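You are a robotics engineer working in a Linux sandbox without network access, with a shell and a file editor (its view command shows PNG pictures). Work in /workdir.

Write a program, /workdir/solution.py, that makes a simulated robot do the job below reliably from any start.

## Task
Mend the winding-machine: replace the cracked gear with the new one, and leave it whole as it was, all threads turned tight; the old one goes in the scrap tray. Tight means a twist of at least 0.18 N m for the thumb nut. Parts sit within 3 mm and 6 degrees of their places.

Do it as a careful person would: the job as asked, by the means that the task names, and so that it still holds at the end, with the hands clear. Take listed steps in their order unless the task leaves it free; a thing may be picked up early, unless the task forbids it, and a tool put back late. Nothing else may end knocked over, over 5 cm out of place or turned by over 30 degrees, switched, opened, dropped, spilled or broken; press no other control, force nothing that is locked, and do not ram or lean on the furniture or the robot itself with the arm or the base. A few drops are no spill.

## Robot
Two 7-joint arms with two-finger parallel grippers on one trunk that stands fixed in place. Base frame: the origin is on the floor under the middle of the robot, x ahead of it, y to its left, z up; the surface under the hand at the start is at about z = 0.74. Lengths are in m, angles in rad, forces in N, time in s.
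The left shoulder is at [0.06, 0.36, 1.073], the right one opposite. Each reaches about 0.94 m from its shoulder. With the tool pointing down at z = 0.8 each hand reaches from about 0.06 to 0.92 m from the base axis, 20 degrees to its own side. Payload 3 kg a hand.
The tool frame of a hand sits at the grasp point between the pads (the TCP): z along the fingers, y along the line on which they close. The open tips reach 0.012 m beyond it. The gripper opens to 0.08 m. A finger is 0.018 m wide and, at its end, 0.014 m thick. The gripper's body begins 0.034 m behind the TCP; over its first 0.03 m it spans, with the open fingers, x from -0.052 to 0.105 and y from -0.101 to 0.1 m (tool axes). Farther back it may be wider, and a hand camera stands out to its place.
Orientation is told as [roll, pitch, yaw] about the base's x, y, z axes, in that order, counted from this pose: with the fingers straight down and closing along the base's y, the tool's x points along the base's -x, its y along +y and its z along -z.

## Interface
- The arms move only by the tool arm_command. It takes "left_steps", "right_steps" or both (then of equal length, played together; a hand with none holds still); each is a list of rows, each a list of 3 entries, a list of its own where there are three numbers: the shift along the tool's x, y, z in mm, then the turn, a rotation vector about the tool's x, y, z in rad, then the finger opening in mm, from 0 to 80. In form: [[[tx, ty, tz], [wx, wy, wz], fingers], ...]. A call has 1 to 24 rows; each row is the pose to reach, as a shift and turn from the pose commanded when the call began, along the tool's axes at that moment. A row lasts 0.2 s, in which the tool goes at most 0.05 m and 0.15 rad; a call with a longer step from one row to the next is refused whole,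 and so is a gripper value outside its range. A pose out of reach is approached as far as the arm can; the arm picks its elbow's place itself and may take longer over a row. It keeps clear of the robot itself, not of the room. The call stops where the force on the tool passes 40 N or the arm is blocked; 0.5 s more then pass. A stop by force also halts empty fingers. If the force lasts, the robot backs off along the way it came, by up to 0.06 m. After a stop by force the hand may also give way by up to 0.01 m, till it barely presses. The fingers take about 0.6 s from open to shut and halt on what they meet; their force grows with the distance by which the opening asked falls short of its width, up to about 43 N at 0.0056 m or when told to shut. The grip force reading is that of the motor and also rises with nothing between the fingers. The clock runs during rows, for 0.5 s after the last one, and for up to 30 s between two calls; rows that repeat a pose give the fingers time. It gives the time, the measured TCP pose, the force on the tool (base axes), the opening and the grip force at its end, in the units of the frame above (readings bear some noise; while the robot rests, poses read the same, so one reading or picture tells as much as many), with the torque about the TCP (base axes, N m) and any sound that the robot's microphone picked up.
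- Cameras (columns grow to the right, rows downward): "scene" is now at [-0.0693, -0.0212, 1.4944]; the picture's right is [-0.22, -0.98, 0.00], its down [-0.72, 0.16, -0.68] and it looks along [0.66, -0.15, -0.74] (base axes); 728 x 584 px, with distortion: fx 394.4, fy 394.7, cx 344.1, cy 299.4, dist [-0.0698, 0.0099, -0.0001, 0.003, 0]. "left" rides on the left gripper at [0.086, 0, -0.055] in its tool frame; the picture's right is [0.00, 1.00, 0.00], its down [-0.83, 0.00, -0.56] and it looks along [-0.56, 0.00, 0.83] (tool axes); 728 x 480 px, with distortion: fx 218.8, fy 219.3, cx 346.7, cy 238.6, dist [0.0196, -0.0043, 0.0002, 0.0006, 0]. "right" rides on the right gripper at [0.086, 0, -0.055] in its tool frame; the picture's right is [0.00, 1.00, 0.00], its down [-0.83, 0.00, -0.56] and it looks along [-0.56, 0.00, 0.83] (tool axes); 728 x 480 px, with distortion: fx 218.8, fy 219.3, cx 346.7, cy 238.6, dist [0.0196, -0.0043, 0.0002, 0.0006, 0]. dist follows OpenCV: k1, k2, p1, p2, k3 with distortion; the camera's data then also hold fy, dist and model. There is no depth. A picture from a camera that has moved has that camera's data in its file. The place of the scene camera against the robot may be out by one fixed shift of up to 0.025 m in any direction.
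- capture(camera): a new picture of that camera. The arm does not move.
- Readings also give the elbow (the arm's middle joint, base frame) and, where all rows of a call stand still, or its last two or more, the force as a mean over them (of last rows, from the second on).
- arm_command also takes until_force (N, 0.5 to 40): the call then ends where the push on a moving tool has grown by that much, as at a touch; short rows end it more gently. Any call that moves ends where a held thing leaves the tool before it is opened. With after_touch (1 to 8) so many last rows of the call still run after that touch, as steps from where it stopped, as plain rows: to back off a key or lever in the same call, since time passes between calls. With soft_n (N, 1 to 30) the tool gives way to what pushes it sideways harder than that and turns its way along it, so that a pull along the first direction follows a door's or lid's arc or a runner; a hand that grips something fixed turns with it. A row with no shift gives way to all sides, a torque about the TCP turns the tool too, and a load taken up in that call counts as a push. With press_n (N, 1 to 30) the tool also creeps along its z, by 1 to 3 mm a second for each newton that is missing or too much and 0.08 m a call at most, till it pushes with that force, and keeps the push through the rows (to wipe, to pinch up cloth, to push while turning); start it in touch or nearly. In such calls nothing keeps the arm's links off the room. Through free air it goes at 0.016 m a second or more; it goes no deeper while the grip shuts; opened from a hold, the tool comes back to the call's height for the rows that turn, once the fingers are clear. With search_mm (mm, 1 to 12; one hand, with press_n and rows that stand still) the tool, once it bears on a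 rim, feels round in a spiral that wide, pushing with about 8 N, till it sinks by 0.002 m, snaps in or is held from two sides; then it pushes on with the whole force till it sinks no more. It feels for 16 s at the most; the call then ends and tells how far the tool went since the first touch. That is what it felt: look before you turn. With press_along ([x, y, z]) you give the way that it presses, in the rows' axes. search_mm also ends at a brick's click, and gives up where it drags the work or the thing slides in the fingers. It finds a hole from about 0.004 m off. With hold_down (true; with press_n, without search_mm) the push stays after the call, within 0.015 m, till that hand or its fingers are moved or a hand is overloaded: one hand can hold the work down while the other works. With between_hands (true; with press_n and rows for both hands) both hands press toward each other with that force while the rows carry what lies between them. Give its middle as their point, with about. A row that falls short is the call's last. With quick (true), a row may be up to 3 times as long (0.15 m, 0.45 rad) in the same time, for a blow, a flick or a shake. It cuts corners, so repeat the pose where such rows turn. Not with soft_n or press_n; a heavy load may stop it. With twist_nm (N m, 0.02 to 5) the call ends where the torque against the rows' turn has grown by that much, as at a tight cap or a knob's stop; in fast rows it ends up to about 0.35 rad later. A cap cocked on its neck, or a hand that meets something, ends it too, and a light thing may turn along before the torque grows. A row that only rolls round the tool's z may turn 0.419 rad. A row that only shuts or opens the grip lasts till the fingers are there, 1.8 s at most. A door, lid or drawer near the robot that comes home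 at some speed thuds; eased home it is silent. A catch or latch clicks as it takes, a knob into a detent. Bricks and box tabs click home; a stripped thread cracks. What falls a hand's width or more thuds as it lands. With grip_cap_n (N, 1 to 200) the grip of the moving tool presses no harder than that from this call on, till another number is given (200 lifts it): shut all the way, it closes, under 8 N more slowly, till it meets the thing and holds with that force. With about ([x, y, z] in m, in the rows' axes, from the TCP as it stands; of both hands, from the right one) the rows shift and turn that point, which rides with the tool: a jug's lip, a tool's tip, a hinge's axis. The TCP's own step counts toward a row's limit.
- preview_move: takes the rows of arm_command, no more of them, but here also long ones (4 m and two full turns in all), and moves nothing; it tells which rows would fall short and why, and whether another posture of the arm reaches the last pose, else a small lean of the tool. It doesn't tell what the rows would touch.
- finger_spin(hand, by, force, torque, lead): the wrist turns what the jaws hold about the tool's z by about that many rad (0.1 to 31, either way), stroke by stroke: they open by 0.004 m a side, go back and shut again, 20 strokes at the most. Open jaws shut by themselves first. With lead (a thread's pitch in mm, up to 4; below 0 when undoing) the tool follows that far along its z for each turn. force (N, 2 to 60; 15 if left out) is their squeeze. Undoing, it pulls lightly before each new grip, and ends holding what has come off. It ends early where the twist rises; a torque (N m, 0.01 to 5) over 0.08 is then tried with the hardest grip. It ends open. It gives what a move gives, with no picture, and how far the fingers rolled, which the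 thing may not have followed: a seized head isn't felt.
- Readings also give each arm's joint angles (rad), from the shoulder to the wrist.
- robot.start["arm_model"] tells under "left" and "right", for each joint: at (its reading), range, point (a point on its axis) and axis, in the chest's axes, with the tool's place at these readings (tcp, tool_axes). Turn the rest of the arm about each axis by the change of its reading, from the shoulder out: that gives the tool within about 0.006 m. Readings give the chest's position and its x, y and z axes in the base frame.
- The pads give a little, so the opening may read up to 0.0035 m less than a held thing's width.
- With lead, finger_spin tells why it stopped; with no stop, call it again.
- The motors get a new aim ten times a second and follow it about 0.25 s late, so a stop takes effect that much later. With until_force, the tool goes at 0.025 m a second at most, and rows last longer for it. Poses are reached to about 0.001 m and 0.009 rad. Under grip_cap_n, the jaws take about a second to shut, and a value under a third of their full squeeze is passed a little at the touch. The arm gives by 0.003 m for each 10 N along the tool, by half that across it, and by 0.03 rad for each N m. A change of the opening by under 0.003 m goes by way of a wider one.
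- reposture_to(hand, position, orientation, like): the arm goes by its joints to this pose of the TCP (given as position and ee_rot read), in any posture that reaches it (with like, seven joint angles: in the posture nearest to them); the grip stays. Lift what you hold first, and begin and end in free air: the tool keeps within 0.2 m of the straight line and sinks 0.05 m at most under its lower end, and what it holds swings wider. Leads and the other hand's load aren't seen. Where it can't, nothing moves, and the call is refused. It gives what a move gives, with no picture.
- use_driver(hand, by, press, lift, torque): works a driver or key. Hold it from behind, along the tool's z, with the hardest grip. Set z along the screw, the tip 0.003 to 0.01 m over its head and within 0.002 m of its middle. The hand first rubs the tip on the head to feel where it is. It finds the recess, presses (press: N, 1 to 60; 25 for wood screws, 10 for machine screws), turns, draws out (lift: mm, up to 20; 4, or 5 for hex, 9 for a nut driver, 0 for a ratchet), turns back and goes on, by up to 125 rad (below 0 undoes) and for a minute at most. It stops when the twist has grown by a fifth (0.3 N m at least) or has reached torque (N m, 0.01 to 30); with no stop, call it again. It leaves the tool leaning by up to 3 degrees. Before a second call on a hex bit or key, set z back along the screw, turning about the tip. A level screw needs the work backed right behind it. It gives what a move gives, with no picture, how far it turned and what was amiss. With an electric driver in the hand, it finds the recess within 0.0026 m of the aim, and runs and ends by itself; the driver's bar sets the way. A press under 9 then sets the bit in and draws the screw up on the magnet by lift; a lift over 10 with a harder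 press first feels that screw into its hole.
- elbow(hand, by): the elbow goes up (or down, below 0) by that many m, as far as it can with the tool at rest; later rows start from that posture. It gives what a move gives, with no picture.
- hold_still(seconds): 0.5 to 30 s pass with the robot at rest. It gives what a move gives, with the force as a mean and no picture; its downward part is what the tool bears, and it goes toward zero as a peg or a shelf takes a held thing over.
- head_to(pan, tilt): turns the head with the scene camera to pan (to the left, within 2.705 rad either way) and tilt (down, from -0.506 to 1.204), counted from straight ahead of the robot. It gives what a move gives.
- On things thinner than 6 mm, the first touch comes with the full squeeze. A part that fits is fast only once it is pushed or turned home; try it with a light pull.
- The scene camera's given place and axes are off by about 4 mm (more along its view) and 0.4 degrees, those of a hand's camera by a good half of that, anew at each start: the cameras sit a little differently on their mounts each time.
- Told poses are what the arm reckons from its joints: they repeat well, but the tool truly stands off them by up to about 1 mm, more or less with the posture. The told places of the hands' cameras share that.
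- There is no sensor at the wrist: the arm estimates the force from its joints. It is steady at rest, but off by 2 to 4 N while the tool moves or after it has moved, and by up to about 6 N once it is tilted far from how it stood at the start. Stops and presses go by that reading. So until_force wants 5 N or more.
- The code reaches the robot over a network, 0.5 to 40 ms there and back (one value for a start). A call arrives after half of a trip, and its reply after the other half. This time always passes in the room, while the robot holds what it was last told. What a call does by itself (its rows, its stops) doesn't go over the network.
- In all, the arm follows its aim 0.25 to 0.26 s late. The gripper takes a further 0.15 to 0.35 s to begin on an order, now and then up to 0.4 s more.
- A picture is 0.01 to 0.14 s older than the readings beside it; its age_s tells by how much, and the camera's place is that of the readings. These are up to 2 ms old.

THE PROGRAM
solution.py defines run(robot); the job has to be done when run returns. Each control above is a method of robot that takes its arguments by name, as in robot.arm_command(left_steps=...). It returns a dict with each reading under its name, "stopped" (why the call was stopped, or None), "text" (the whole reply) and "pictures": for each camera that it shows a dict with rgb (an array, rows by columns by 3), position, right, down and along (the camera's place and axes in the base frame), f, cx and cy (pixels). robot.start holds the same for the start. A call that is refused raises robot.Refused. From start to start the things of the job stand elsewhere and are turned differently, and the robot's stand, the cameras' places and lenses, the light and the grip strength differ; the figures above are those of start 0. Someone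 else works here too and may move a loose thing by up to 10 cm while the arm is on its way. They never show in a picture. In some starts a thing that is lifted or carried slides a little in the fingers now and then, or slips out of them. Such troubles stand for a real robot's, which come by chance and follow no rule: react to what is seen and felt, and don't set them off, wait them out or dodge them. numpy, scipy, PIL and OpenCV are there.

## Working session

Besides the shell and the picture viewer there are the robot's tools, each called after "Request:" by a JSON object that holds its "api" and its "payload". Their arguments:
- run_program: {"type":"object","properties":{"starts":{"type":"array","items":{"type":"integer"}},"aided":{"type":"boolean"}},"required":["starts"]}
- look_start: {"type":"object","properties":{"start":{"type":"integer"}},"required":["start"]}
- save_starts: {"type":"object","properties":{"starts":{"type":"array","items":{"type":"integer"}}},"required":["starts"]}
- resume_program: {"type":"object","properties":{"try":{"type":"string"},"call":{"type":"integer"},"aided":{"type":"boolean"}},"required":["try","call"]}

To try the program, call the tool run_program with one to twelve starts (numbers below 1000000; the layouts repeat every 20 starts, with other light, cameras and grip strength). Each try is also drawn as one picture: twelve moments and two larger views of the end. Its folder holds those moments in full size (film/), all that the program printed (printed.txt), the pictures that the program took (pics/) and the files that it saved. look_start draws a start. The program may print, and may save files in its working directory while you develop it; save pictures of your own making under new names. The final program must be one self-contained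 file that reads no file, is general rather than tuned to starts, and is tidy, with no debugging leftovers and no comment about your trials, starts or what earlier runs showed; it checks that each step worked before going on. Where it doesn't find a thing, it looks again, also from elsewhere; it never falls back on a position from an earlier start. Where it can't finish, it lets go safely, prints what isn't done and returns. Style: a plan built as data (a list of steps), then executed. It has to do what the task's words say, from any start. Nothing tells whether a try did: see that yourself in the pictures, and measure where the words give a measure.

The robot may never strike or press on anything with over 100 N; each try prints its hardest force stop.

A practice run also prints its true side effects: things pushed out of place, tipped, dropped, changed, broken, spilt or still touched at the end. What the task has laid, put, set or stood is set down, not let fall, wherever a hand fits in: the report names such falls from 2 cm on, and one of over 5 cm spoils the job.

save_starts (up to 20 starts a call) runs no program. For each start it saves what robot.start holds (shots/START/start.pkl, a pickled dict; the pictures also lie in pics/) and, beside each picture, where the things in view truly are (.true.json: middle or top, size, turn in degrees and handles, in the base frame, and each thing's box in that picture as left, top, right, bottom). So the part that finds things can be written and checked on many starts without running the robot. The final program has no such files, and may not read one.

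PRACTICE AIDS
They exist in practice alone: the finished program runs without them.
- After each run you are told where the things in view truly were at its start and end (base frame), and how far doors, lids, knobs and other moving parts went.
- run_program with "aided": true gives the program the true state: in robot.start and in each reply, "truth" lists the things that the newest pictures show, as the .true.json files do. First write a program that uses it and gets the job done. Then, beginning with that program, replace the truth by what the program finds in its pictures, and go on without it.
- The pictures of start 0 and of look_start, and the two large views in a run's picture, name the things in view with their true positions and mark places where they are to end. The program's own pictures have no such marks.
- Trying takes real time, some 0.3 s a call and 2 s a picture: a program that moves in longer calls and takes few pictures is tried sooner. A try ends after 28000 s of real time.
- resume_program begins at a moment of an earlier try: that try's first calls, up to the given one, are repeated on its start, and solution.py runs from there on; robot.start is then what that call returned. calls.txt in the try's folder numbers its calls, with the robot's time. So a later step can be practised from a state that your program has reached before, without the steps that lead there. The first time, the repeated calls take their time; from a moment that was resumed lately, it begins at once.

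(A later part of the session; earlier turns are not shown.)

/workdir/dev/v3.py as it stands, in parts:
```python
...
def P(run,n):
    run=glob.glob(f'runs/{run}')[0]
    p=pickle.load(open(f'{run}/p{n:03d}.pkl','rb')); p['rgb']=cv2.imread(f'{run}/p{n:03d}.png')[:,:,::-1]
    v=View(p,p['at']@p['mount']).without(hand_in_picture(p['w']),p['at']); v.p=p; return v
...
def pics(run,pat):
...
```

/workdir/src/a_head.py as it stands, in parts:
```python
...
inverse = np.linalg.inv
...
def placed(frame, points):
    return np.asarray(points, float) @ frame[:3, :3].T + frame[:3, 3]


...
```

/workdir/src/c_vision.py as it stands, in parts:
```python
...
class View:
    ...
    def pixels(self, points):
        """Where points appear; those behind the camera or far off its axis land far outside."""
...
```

Request:
{"api": "run_program", "payload": {"starts": [0,1,2,3,4,5,6,7,8,9,14,19], "aided": true}}

```text
start 0: the program ran to its end; ended at 225 s after 153 calls; force stops 0; side effects: none; picture: runs/014_start0/film.png
truly, at the start (base frame, m): pinion middle [0.585, -0.193, 0.786], turned -75.0 degrees; gear middle [0.586, -0.483, 0.768], turned 34.0 degrees; gear bridge middle [0.585, -0.15, 0.787], turned -90.0 degrees; crank middle [0.571, -0.112, 0.813], turned 150.0 degrees; winding cone middle [0.585, -0.193, 0.834], turned -75.0 degrees; axle cap middle [0.585, -0.12, 0.811], turned -90.0 degrees; thumb nut middle [0.585, -0.05, 0.799], turned -90.0 degrees; thumb nut middle [0.585, -0.25, 0.799], turned -90.0 degrees; cracked gear middle [0.588, -0.12, 0.786], turned -90.0 degrees; scrap tray top [0.61, 0.185, 0.755], turned -90.0 degrees; winder base middle [0.585, -0.15, 0.782], turned -90.0 degrees; scrap tray middle [0.61, 0.185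, 0.761], turned -90.0 degrees; project board middle [0.545, -0.15, 0.745], turned -90.0 degrees; winder leaflet middle [0.842, -0.149, 0.873], turned -87.0 degrees
truly, at the end (base frame, m): pinion middle [0.585, -0.193, 0.786], turned -75.0 degrees; gear middle [0.586, -0.483, 0.768], turned 34.0 degrees; gear bridge middle [0.585, -0.15, 0.787], turned -90.0 degrees; crank middle [0.489, -0.198, 0.771], turned 150.0 degrees; winding cone middle [0.508, -0.405, 0.769], turned 129.0 degrees; axle cap middle [0.462, -0.131, 0.76], turned -79.0 degrees; thumb nut middle [0.585, -0.05, 0.799], turned -90.0 degrees; thumb nut middle [0.585, -0.25, 0.799], turned -90.0 degrees; cracked gear middle [0.588, -0.12, 0.786], turned -90.0 degrees; scrap tray top [0.61, 0.185, 0.755], turned -90.0 degrees; project board middle [0.545, -0.15, 0.745], turned -90.0 degrees; scrap tray middle [0.61, 0.185, 0.761], turned -90.0 degrees; winder base middle [0.585, -0.15, 0.782], turned -90.0 degrees
The winder is mended.

start 1: the program ran to its end; ended at 209 s after 152 calls; force stops 0; side effects: none; picture: runs/014_start1/film.png
truly, at the start (base frame, m): pinion middle [0.535, -0.143, 0.786], turned -75.0 degrees; gear middle [0.481, -0.346, 0.768], turned -9.0 degrees; gear bridge middle [0.535, -0.1, 0.787], turned -90.0 degrees; crank middle [0.521, -0.062, 0.813], turned 150.0 degrees; winding cone middle [0.535, -0.143, 0.834], turned -75.0 degrees; axle cap middle [0.535, -0.07, 0.811], turned -90.0 degrees; thumb nut middle [0.535, 0.0, 0.799], turned -90.0 degrees; thumb nut middle [0.535, -0.2, 0.799], turned -90.0 degrees; cracked gear middle [0.538, -0.07, 0.786], turned -90.0 degrees; scrap tray top [0.56, 0.235, 0.755], turned -90.0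 degrees; scrap tray middle [0.56, 0.235, 0.761], turned -90.0 degrees; winder base middle [0.535, -0.1, 0.782], turned -90.0 degrees; project board middle [0.495, -0.1, 0.745], turned -90.0 degrees; winder leaflet middle [0.795, -0.115, 0.873], turned -94.0 degrees
truly, at the end (base frame, m): pinion middle [0.535, -0.143, 0.786], turned -75.0 degrees; gear middle [0.481, -0.346, 0.768], turned -9.0 degrees; gear bridge middle [0.535, -0.1, 0.787], turned -90.0 degrees; crank middle [0.439, -0.19, 0.771], turned 151.0 degrees; winding cone middle [0.461, -0.093, 0.782], turned -117.0 degrees; axle cap middle [0.508, -0.11, 0.796], turned -29.0 degrees; thumb nut middle [0.535, 0.0, 0.799], turned -90.0 degrees; thumb nut middle [0.535, -0.2, 0.799], turned -90.0 degrees; cracked gear middle [0.538, -0.07, 0.787], turned -90.0 degrees; scrap tray top [0.56, 0.235, 0.755], turned -90.0 degrees; scrap tray middle [0.56, 0.235, 0.761], turned -90.0 degrees
The winder is mended.

start 2: the program ran to its end; ended at 138 s after 90 calls; force stops 0; side effects: cone winder cone on the floor; picture: runs/014_start2/film.png
truly, at the start (base frame, m): pinion middle [0.585, -0.193, 0.786], turned -75.0 degrees; gear middle [0.557, -0.431, 0.768], turned -152.0 degrees; gear bridge middle [0.585, -0.15, 0.787], turned -90.0 degrees; crank middle [0.571, -0.112, 0.813], turned 150.0 degrees; winding cone middle [0.585, -0.193, 0.834], turned -75.0 degrees; axle cap middle [0.585, -0.12, 0.811], turned -90.0 degrees; thumb nut middle [0.585, -0.05, 0.799], turned -90.0 degrees; thumb nut middle [0.585, -0.25, 0.799], turned -90.0 degrees; cracked gear middle [0.588, -0.12, 0.786], turned -90.0 degrees; scrap tray top [0.61, 0.185, 0.755], turned -90.0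 degrees; scrap tray middle [0.61, 0.185, 0.761], turned -90.0 degrees; winder base middle [0.585, -0.15, 0.782], turned -90.0 degrees; project board middle [0.545, -0.15, 0.745], turned -90.0 degrees; winder leaflet middle [0.865, -0.087, 0.873], turned -101.0 degrees
truly, at the end (base frame, m): pinion middle [0.585, -0.193, 0.786], turned -75.0 degrees; gear middle [0.557, -0.431, 0.768], turned -152.0 degrees; gear bridge middle [0.585, -0.15, 0.787], turned -90.0 degrees; crank middle [0.572, -0.112, 0.813], turned 148.0 degrees; winding cone middle [0.159, -0.403, 0.018], turned 178.0 degrees; axle cap middle [0.585, -0.12, 0.811], turned -90.0 degrees; thumb nut middle [0.585, -0.05, 0.799], turned -90.0 degrees; thumb nut middle [0.585, -0.25, 0.799], turned -90.0 degrees; cracked gear middle [0.588, -0.12, 0.786], turned -92.0 degrees; scrap tray top [0.61, 0.185, 0.755], turned -90.0 degrees; project board middle [0.545, -0.15, 0.745], turned -90.0 degrees; scrap tray middle [0.61, 0.185, 0.761], turned -90.0 degrees; winder base middle [0.585, -0.15, 0.782], turned -90.0 degrees
drop cone: row 1 steps farther than a row can; nothing moved
Not done: drop cone, drop cap, drop crank, withdraw

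start 3: the program ran to its end; ended at 215 s after 154 calls; force stops 0; side effects: none; picture: runs/014_start3/film.png
truly, at the start (base frame, m): pinion middle [0.635, -0.293, 0.786], turned -75.0 degrees; gear middle [0.639, -0.571, 0.768], turned 121.0 degrees; gear bridge middle [0.635, -0.25, 0.787], turned -90.0 degrees; crank middle [0.621, -0.212, 0.813], turned 150.0 degrees; winding cone middle [0.635, -0.293, 0.834], turned -75.0 degrees; axle cap middle [0.635, -0.22, 0.811], turned -90.0 degrees; thumb nut middle [0.635, -0.15, 0.799], turned -90.0 degrees; thumb nut middle [0.635, -0.35, 0.799], turned -90.0 degrees; cracked gear middle [0.638, -0.22, 0.786], turned -90.0 degrees; scrap tray top [0.66, 0.085, 0.755], turned -90.0 degrees; project board middle [0.595, -0.25, 0.745], turned -90.0 degrees; winder base middle [0.635, -0.25, 0.782], turned -90.0 degrees; scrap tray middle [0.66, 0.085, 0.761], turned -90.0 degrees
truly, at the end (base frame, m): pinion middle [0.635, -0.293, 0.786], turned -75.0 degrees; gear middle [0.639, -0.571, 0.768], turned 121.0 degrees; gear bridge middle [0.635, -0.25, 0.787], turned -90.0 degrees; crank middle [0.508, -0.347, 0.771], turned 149.0 degrees; winding cone middle [0.484, -0.249, 0.769], turned -42.0 degrees; axle cap middle [0.536, -0.234, 0.76], turned 85.0 degrees; thumb nut middle [0.635, -0.15, 0.799], turned -90.0 degrees; thumb nut middle [0.635, -0.35, 0.799], turned -90.0 degrees; cracked gear middle [0.638, -0.22, 0.786], turned -92.0 degrees; scrap tray top [0.66, 0.085, 0.755], turned -90.0 degrees; project board middle [0.595, -0.25, 0.745], turned -90.0 degrees; winder base middle [0.635, -0.25, 0.782], turned -90.0 degrees
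The winder is mended.

start 4: the program ran to its end; ended at 145 s after 98 calls; force stops 0; side effects: cone winder cone on the floor; picture: runs/014_start4/film.png
truly, at the start (base frame, m): pinion middle [0.485, -0.193, 0.786], turned -75.0 degrees; gear middle [0.441, -0.372, 0.768], turned -19.0 degrees; gear bridge middle [0.485, -0.15, 0.787], turned -90.0 degrees; crank middle [0.471, -0.112, 0.813], turned 150.0 degrees; winding cone middle [0.485, -0.193, 0.834], turned -75.0 degrees; axle cap middle [0.485, -0.12, 0.811], turned -90.0 degrees; thumb nut middle [0.485, -0.05, 0.799], turned -90.0 degrees; thumb nut middle [0.485, -0.25, 0.799], turned -90.0 degrees; cracked gear middle [0.488, -0.12, 0.786], turned -90.0 degrees; scrap tray top [0.51, 0.185, 0.755], turned -90.0 degrees; scrap tray middle [0.51, 0.185, 0.761], turned -90.0 degrees; winder base middle [0.485, -0.15, 0.782], turned -90.0 degrees; project board middle [0.445, -0.15, 0.745], turned -90.0 degrees; winder leaflet middle [0.779, -0.142, 0.873], turned -86.0 degrees
truly, at the end (base frame, m): pinion middle [0.485, -0.193, 0.786], turned -75.0 degrees; gear middle [0.441, -0.372, 0.768], turned -19.0 degrees; gear bridge middle [0.485, -0.15, 0.787], turned -90.0 degrees; crank middle [0.471, -0.112, 0.813], turned 150.0 degrees; winding cone middle [0.205, -0.286, 0.018], turned 172.0 degrees; axle cap middle [0.485, -0.12, 0.811], turned -90.0 degrees; thumb nut middle [0.485, -0.05, 0.799], turned -90.0 degrees; thumb nut middle [0.485, -0.25, 0.799], turned -90.0 degrees; cracked gear middle [0.488, -0.12, 0.786], turned -90.0 degrees; scrap tray top [0.51, 0.185, 0.755], turned -90.0 degrees; scrap tray middle [0.51, 0.185, 0.761], turned -90.0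 degrees; winder base middle [0.485, -0.15, 0.782], turned -90.0 degrees; project board middle [0.445, -0.15, 0.745], turned -90.0 degrees
drop cone: row 1 steps farther than a row can; nothing moved
Not done: drop cone, drop cap, drop crank, withdraw

start 5: the program ran to its end; ended at 225 s after 158 calls; force stops 0; side effects: cone winder cone on the floor; picture: runs/014_start5/film.png
truly, at the start (base frame, m): pinion middle [0.535, -0.243, 0.786], turned -75.0 degrees; gear middle [0.589, -0.434, 0.768], turned -61.0 degrees; gear bridge middle [0.535, -0.2, 0.787], turned -90.0 degrees; crank middle [0.521, -0.162, 0.813], turned 150.0 degrees; winding cone middle [0.535, -0.243, 0.834], turned -75.0 degrees; axle cap middle [0.535, -0.17, 0.811], turned -90.0 degrees; thumb nut middle [0.535, -0.1, 0.799], turned -90.0 degrees; thumb nut middle [0.535, -0.3, 0.799], turned -90.0 degrees; cracked gear middle [0.538, -0.17, 0.786], turned -90.0 degrees; scrap tray top [0.56, 0.135, 0.755], turned -90.0 degrees; scrap tray middle [0.56, 0.135, 0.761], turned -90.0 degrees; winder base middle [0.535, -0.2, 0.782], turned -90.0 degrees; project board middle [0.495, -0.2, 0.745], turned -90.0 degrees; winder leaflet middle [0.819, -0.22, 0.873], turned -81.0 degrees
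truly, at the end (base frame, m): pinion middle [0.535, -0.243, 0.786], turned -75.0 degrees; gear middle [0.589, -0.434, 0.768], turned -61.0 degrees; gear bridge middle [0.535, -0.2, 0.787], turned -90.0 degrees; crank middle [0.469, -0.254, 0.771], turned -151.0 degrees; winding cone middle [0.148, -0.138, 0.021], turned -49.0 degrees; axle cap middle [0.45, -0.172, 0.76], turned -90.0 degrees; thumb nut middle [0.535, -0.1, 0.799], turned -90.0 degrees; thumb nut middle [0.535, -0.3, 0.799], turned -90.0 degrees; cracked gear middle [0.538, -0.17, 0.786], turned -90.0 degrees; scrap tray top [0.56, 0.135, 0.755], turned -90.0 degrees; project board middle [0.495, -0.2, 0.745], turned -90.0 degrees; winder base middle [0.535, -0.2, 0.782], turned -90.0 degrees; scrap tray middle [0.56, 0.135, 0.761], turned -90.0 degrees
The winder is mended.

start 6: the program ran to its end; ended at 226 s after 162 calls; force stops 0; side effects: none; picture: runs/014_start6/film.png
truly, at the start (base frame, m): pinion middle [0.635, -0.093, 0.786], turned -75.0 degrees; gear middle [0.692, -0.332, 0.768], turned 139.0 degrees; gear bridge middle [0.635, -0.05, 0.787], turned -90.0 degrees; crank middle [0.621, -0.012, 0.813], turned 150.0 degrees; winding cone middle [0.635, -0.093, 0.834], turned -75.0 degrees; axle cap middle [0.635, -0.02, 0.811], turned -90.0 degrees; thumb nut middle [0.635, 0.05, 0.799], turned -90.0 degrees; thumb nut middle [0.635, -0.15, 0.799], turned -90.0 degrees; cracked gear middle [0.638, -0.02, 0.786], turned -90.0 degrees; scrap tray top [0.66, 0.285, 0.755], turned -90.0 degrees; scrap tray middle [0.66, 0.285, 0.761], turned -90.0 degrees; winder base middle [0.635, -0.05, 0.782], turned -90.0 degrees; project board middle [0.595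, -0.05, 0.745], turned -90.0 degrees; winder leaflet middle [0.886, 0.005, 0.873], turned -90.0 degrees; yellow t-shirt middle [0.773, -0.621, 0.772], its own corners (two of the hem, then the upper outer ends) [[0.694, -0.626, 0.741], [0.766, -0.617, 0.741], [0.822, -0.719, 0.741], [0.718, -0.544, 0.741]], the middle of its top edge [0.857, -0.643, 0.745], 20% lying open
truly, at the end (base frame, m): pinion middle [0.635, -0.093, 0.786], turned -75.0 degrees; gear middle [0.692, -0.332, 0.768], turned 139.0 degrees; gear bridge middle [0.635, -0.05, 0.787], turned -90.0 degrees; crank middle [0.538, -0.102, 0.771], turned 160.0 degrees; winding cone middle [0.502, 0.063, 0.769], turned -145.0 degrees; axle cap middle [0.541, -0.058, 0.757], turned 92.0 degrees; thumb nut middle [0.635, 0.05, 0.799], turned -90.0 degrees; thumb nut middle [0.635, -0.15, 0.799], turned -90.0 degrees; cracked gear middle [0.638, -0.02, 0.786], turned -90.0 degrees; scrap tray top [0.66, 0.285, 0.755], turned -90.0 degrees; scrap tray middle [0.66, 0.285, 0.761], turned -90.0 degrees
The winder is mended.

start 7: the program ran to its end; ended at 232 s after 161 calls; force stops 0; side effects: none; picture: runs/014_start7/film.png
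truly, at the start (base frame, m): pinion middle [0.685, -0.193, 0.786], turned -75.0 degrees; gear middle [0.771, -0.483, 0.768], turned -104.0 degrees; gear bridge middle [0.685, -0.15, 0.787], turned -90.0 degrees; crank middle [0.671, -0.112, 0.813], turned 150.0 degrees; winding cone middle [0.685, -0.193, 0.834], turned -75.0 degrees; axle cap middle [0.685, -0.12, 0.811], turned -90.0 degrees; thumb nut middle [0.685, -0.05, 0.799], turned -90.0 degrees; thumb nut middle [0.685, -0.25, 0.799], turned -90.0 degrees; cracked gear middle [0.688, -0.12, 0.786], turned -90.0 degrees; scrap tray top [0.71, 0.185, 0.755], turned -90.0 degrees; scrap tray middle [0.71, 0.185, 0.761], turned -90.0 degrees; project board middle [0.645, -0.15, 0.745], turned -90.0 degrees; winder base middle [0.685, -0.15, 0.782], turned -90.0 degrees
truly, at the end (base frame, m): pinion middle [0.685, -0.193, 0.786], turned -75.0 degrees; gear middle [0.771, -0.483, 0.768], turned -104.0 degrees; gear bridge middle [0.685, -0.15, 0.787], turned -90.0 degrees; crank middle [0.594, -0.254, 0.762], turned -153.0 degrees; winding cone middle [0.607, -0.197, 0.78], turned 99.0 degrees; axle cap middle [0.607, -0.122, 0.76], turned -80.0 degrees; thumb nut middle [0.685, -0.05, 0.799], turned -90.0 degrees; thumb nut middle [0.685, -0.25, 0.799], turned -90.0 degrees; cracked gear middle [0.688, -0.12, 0.786], turned -90.0 degrees; scrap tray top [0.71, 0.185, 0.755], turned -90.0 degrees
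The winder is mended.

start 8: the program ran to its end; ended at 219 s after 153 calls; force stops 0; side effects: none; picture: runs/014_start8/film.png
truly, at the start (base frame, m): pinion middle [0.635, -0.243, 0.786], turned -75.0 degrees; gear middle [0.688, -0.467, 0.768], turned -79.0 degrees; gear bridge middle [0.635, -0.2, 0.787], turned -90.0 degrees; crank middle [0.621, -0.162, 0.813], turned 150.0 degrees; winding cone middle [0.635, -0.243, 0.834], turned -75.0 degrees; axle cap middle [0.635, -0.17, 0.811], turned -90.0 degrees; thumb nut middle [0.635, -0.1, 0.799], turned -90.0 degrees; thumb nut middle [0.635, -0.3, 0.799], turned -90.0 degrees; cracked gear middle [0.638, -0.17, 0.786], turned -90.0 degrees; scrap tray top [0.66, 0.135, 0.755], turned -90.0 degrees; scrap tray middle [0.66, 0.135, 0.761], turned -90.0 degrees; project board middle [0.595, -0.2, 0.745], turned -90.0 degrees; winder base middle [0.635, -0.2, 0.782], turned -90.0 degrees
truly, at the end (base frame, m): pinion middle [0.635, -0.243, 0.786], turned -80.0 degrees; gear middle [0.688, -0.467, 0.768], turned -79.0 degrees; gear bridge middle [0.635, -0.2, 0.787], turned -90.0 degrees; crank middle [0.511, -0.23, 0.762], turned 92.0 degrees; winding cone middle [0.454, -0.44, 0.767], turned 102.0 degrees; axle cap middle [0.586, -0.175, 0.784], turned -84.0 degrees; thumb nut middle [0.635, -0.1, 0.799], turned -90.0 degrees; thumb nut middle [0.635, -0.3, 0.799], turned -90.0 degrees; cracked gear middle [0.638, -0.17, 0.786], turned -87.0 degrees; scrap tray top [0.66, 0.135, 0.755], turned -90.0 degrees; project board middle [0.595, -0.2, 0.745], turned -90.0 degrees; winder base middle [0.635, -0.2, 0.782], turned -90.0 degrees
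The winder is mended.

start 9: the program ran to its end; ended at 216 s after 151 calls; force stops 0; side effects: cone winder cone on the floor; picture: runs/014_start9/film.png
truly, at the start (base frame, m): pinion middle [0.585, -0.093, 0.786], turned -75.0 degrees; gear middle [0.574, -0.324, 0.768], turned -45.0 degrees; gear bridge middle [0.585, -0.05, 0.787], turned -90.0 degrees; crank middle [0.571, -0.012, 0.813], turned 150.0 degrees; winding cone middle [0.585, -0.093, 0.834], turned -75.0 degrees; axle cap middle [0.585, -0.02, 0.811], turned -90.0 degrees; thumb nut middle [0.585, 0.05, 0.799], turned -90.0 degrees; thumb nut middle [0.585, -0.15, 0.799], turned -90.0 degrees; cracked gear middle [0.588, -0.02, 0.786], turned -90.0 degrees; scrap tray top [0.61, 0.285, 0.755], turned -90.0 degrees; scrap tray middle [0.61, 0.285, 0.761], turned -90.0 degrees; winder base middle [0.585, -0.05, 0.782], turned -90.0 degrees; project board middle [0.545, -0.05, 0.745], turned -90.0 degrees; winder leaflet middle [0.88, -0.072, 0.873], turned -89.0 degrees
truly, at the end (base frame, m): pinion middle [0.585, -0.093, 0.786], turned -75.0 degrees; gear middle [0.574, -0.324, 0.768], turned -45.0 degrees; gear bridge middle [0.585, -0.05, 0.787], turned -90.0 degrees; crank middle [0.473, -0.162, 0.771], turned 150.0 degrees; winding cone middle [0.204, -0.082, 0.062], turned 75.0 degrees; axle cap middle [0.497, -0.029, 0.76], turned -93.0 degrees; thumb nut middle [0.585, 0.05, 0.799], turned -90.0 degrees; thumb nut middle [0.585, -0.15, 0.799], turned -90.0 degrees; cracked gear middle [0.588, -0.02, 0.786], turned -90.0 degrees; scrap tray top [0.61, 0.285, 0.755], turned -90.0 degrees; scrap tray middle [0.61, 0.285, 0.761], turned -90.0 degrees
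The winder is mended.

start 14: the program ran to its end; ended at 229 s after 157 calls; force stops 0; side effects: none; picture: runs/014_start14/film.png
truly, at the start (base frame, m): pinion middle [0.685, -0.193, 0.786], turned -75.0 degrees; gear middle [0.663, -0.445, 0.768], turned 90.0 degrees; gear bridge middle [0.685, -0.15, 0.787], turned -90.0 degrees; crank middle [0.671, -0.112, 0.813], turned 150.0 degrees; winding cone middle [0.685, -0.193, 0.834], turned -75.0 degrees; axle cap middle [0.685, -0.12, 0.811], turned -90.0 degrees; thumb nut middle [0.685, -0.05, 0.799], turned -90.0 degrees; thumb nut middle [0.685, -0.25, 0.799], turned -90.0 degrees; cracked gear middle [0.688, -0.12, 0.786], turned -90.0 degrees; scrap tray top [0.71, 0.185, 0.755], turned -90.0 degrees; scrap tray middle [0.71, 0.185, 0.761], turned -90.0 degrees; project board middle [0.645, -0.15, 0.745], turned -90.0 degrees; winder base middle [0.685, -0.15, 0.782], turned -90.0 degrees
truly, at the end (base frame, m): pinion middle [0.685, -0.193, 0.786], turned -75.0 degrees; gear middle [0.663, -0.445, 0.768], turned 90.0 degrees; gear bridge middle [0.685, -0.15, 0.787], turned -90.0 degrees; crank middle [0.611, -0.173, 0.782], turned 163.0 degrees; winding cone middle [0.622, -0.133, 0.787], turned -90.0 degrees; axle cap middle [0.562, -0.159, 0.76], turned 141.0 degrees; thumb nut middle [0.685, -0.05, 0.799], turned -90.0 degrees; thumb nut middle [0.685, -0.25, 0.799], turned -90.0 degrees; cracked gear middle [0.688, -0.12, 0.786], turned -91.0 degrees; scrap tray top [0.71, 0.185, 0.755], turned -90.0 degrees
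The winder is mended.

start 19: the program ran to its end; ended at 233 s after 161 calls; force stops 1, the hardest at 40 N; side effects: cone winder cone on the floor; picture: runs/014_start19/film.png
truly, at the start (base frame, m): pinion middle [0.635, -0.193, 0.786], turned -75.0 degrees; gear middle [0.596, -0.387, 0.768], turned -112.0 degrees; gear bridge middle [0.635, -0.15, 0.787], turned -90.0 degrees; crank middle [0.621, -0.112, 0.813], turned 150.0 degrees; winding cone middle [0.635, -0.193, 0.834], turned -75.0 degrees; axle cap middle [0.635, -0.12, 0.811], turned -90.0 degrees; thumb nut middle [0.635, -0.05, 0.799], turned -90.0 degrees; thumb nut middle [0.635, -0.25, 0.799], turned -90.0 degrees; cracked gear middle [0.638, -0.12, 0.786], turned -90.0 degrees; scrap tray top [0.66, 0.185, 0.755], turned -90.0 degrees; scrap tray middle [0.66, 0.185, 0.761], turned -90.0 degrees; winder base middle [0.635, -0.15, 0.782], turned -90.0 degrees; project board middle [0.595, -0.15, 0.745], turned -90.0 degrees
truly, at the end (base frame, m): pinion middle [0.635, -0.193, 0.786], turned -74.0 degrees; gear middle [0.596, -0.387, 0.768], turned -112.0 degrees; gear bridge middle [0.635, -0.15, 0.787], turned -90.0 degrees; crank middle [0.523, -0.206, 0.762], turned 129.0 degrees; winding cone middle [0.383, 0.206, 0.018], turned 83.0 degrees; axle cap middle [0.561, -0.145, 0.76], turned -86.0 degrees; thumb nut middle [0.635, -0.05, 0.799], turned -90.0 degrees; thumb nut middle [0.635, -0.25, 0.799], turned -90.0 degrees; cracked gear middle [0.638, -0.121, 0.786], turned -91.0 degrees; scrap tray top [0.66, 0.185, 0.755], turned -90.0 degrees
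The winder is mended.
```

```bash
cd /workdir; grep -h 'X ranges' runs/014_start0/log.txt; grep -h 'X touch\|X fail' runs/014_*/log.txt | sed 's/  */ /g' | cut -d' ' -f4- | sort -k2,2n -k3,3n | cut -c1-120 | awk '{k=$2" "$3; if(c[k]++<2)print}' | sed 's/ f .*//' ; grep -h 'X preview' runs/014_start0/log.txt | cut -c1-420 | head -4;  for d in runs/014_*; do grep 'X truth' $d/log.txt | sed "s/.*X truth \([0-9]*\) .*name': '\([a-z ]*\)'.*'tilt': \([0-9]*\), 'foot_top_z': \[\([0-9.-]*\).*/\2 \1>\3 z\4/" | tr '\n' '|'; echo $d; done
```

```text
  34.9  X ranges [[-2.86234, 2.86234], [-1.72788, 1.72788], [-2.86234, 2.86234], [0.10472, 3.03687], [-2.86234, 2.86234], [-0.57596, 3.12414], [-3.64774, 2.07694]]
touch -40 0 True h 23.4 up [63.7 0. 77.1]
touch -40 0 True h 23.9 up [64.1 0. 76.7]
touch -32 0 True h 15.5 up [52.9 0.4 84.8]
touch -32 0 True h 15.5 up [52.9 0.6 84.9]
touch -26 0 True h 14.8 up [43.7 0.6 90. ]
touch -26 0 True h 15.3 up [43.9 -0.3 89.9]
touch -18 15 True h 20.5 up [30.9 24.5 91.9]
touch -18 15 True h 20.8 up [30.8 24. 92.1]
touch 0 -30 True h 24.1 up [ -0.5 -49.9 86.7]
touch 0 -30 True h 24.7 up [ 0. -49.9 86.7]
touch 0 -22 True h 21.2 up [ -0.3 -36.8 93. ]
touch 0 0 True h 12.0 up [ 0.2 -0.2 100. ]
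touch 0 0 True h 12.4 up [ 0.2 0. 100. ]
touch 0 15 True h 18.7 up [-0.3 25.7 96.6]
touch 0 15 True h 18.9 up [ 0.2 25. 96.8]
touch 0 22 True h 21.4 up [ 0.2 37.1 92.9]
touch 0 22 True h 21.5 up [-0.4 37.5 92.7]
touch 0 30 True h 32.7 up [-0.5 50.5 86.3]
touch 0 30 True h 32.8 up [-0.5 49.9 86.6]
touch 25 0 True h 15.0 up [-41.8 -0.4 90.9]
touch 25 0 True h 15.2 up [-42. 0.2 90.8]
touch 35 0 True h 15.0 up [-57.4 0. 81.9]
touch 35 0 True h 15.3 up [-57.5 0.2 81.8]
touch 35 15 True h 20.6 up [-57.4 21.1 79.2]
touch 35 15 True h 20.6 up [-57.6 20.7 79.1]
touch 42 0 True h 15.1 up [-66.9 0.5 74.3]
touch 48 0 True h 14.4 up [-74.2 -0. 67. ]
touch 48 0 True h 14.8 up [-74.1 0. 67.1]
touch 55 0 True h 16.2 up [-81.3 0.1 58.2]
touch 55 0 True h 16.3 up [-81.7 0.3 57.6]
touch 62 0 True h 24.1 up [-88.1 0.1 47.2]
touch 62 0 True h 24.6 up [-88.1 -0.2 47.3]
touch 70 0 True h 33.0 up [-93.8 -0.1 34.7]
touch 70 0 True h 33.1 up [-93.9 -0.1 34.4]
touch 80 0 True h 43.4 up [-98.5 -0.2 17.5]
touch 80 0 True h 43.4 up [-98.5 0.1 17.4]
  39.2  X preview 0 -30 {'stopped': None, 'text': 'every row is in reach', 'every row is in reach': ''}
  39.2  X preview 0 50 {'stopped': None, 'text': 'every row is in reach', 'every row is in reach': ''}
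  39.2  X preview 0 75 {'stopped': None, 'text': 'every row is in reach', 'every row is in reach': ''}
  39.2  X preview 90 -30 {'stopped': None, 'text': 'every row is in reach', 'every row is in reach': ''}
winding cone 45>98 z0.736|axle cap 45>90 z0.749|crank 45>4 z0.749|runs/014_start0
winding cone 0>122 z0.734|axle cap 0>48 z0.785|crank 0>4 z0.749|runs/014_start1
winding cone 45>63 z0.741|axle cap 45>90 z0.749|crank 0>36 z0.749|runs/014_start14
winding cone 70>98 z-0.013|axle cap 45>90 z0.749|crank 45>93 z0.743|runs/014_start19
winding cone 0>98 z-0.017|runs/014_start2
winding cone 45>98 z0.737|axle cap 45>90 z0.749|crank 45>4 z0.749|runs/014_start3
winding cone 70>98 z-0.013|runs/014_start4
winding cone 0>90 z-0.005|axle cap 70>90 z0.749|crank 70>97 z0.742|runs/014_start5
winding cone 0>98 z0.74|axle cap 45>0 z0.751|crank 45>4 z0.749|runs/014_start6
winding cone 45>73 z0.74|axle cap 70>90 z0.749|crank 70>93 z0.743|runs/014_start7
winding cone 45>94 z0.738|axle cap 45>0 z0.778|crank 45>93 z0.743|runs/014_start8
winding cone 0>94 z0.029|axle cap 70>90 z0.749|crank 0>4 z0.749|runs/014_start9
```

```bash
cd /workdir
cat > dev/v4.py <<'E'
exec(open('dev/v3.py').read())
NAMES = {'winder': 'winder base', 'new gear': 'gear', 'bridge': 'gear bridge', 'first nut': 'thumb nut', 'second nut': 'thumb nut', 'cap': 'axle cap', 'cone': 'winding cone'}
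def crop(v,c,r=.03,n=180,lines=()):
    im=cv2.imread(v.file) if hasattr(v,'file') else v.p['rgb'][:,:,::-1].copy()
    u=v.pixels(np.array(c)); h=r*219/max(placed(inverse(v.camera),c)[2],.03); k=n/(2*h)
    M=np.array([[-k,0,n/2+k*u[0]],[0,-k,n/2+k*u[1]]]); im=cv2.warpAffine(im,M,(n,n),flags=cv2.INTER_CUBIC)
    for pts in lines:
        for q in v.pixels(pts)@M[:,:2].T+M[:,2]: cv2.circle(im,(int(round(q[0])),int(round(q[1]))),0,(0,255,255),-1)
    return im
E
cat > /tmp/a.py <<'E'
exec(open('dev/v4.py').read())
rows=[]
for rr in (('014_start0','014_start1'),('014_start7','014_start8')):
  row=[]
  for r in rr:
    for n in pics(r,'X near cap'):
        v=P(r,n); t=[t for t in v.p['truth'] if t['name']=='axle cap']; c=t[0]['centre'] if t else c; row.append(crop(v,c))
  rows.append(np.hstack(row))
r='013_start26'; row=[]
for n in range(26,34):
    v=P(r,n); row.append(crop(v,[.533,.051,.764]))
rows.append(np.hstack(row))
cv2.imwrite('v/c.png',np.vstack(rows))
E
python3 /tmp/a.py
```

```text
(no output)
```

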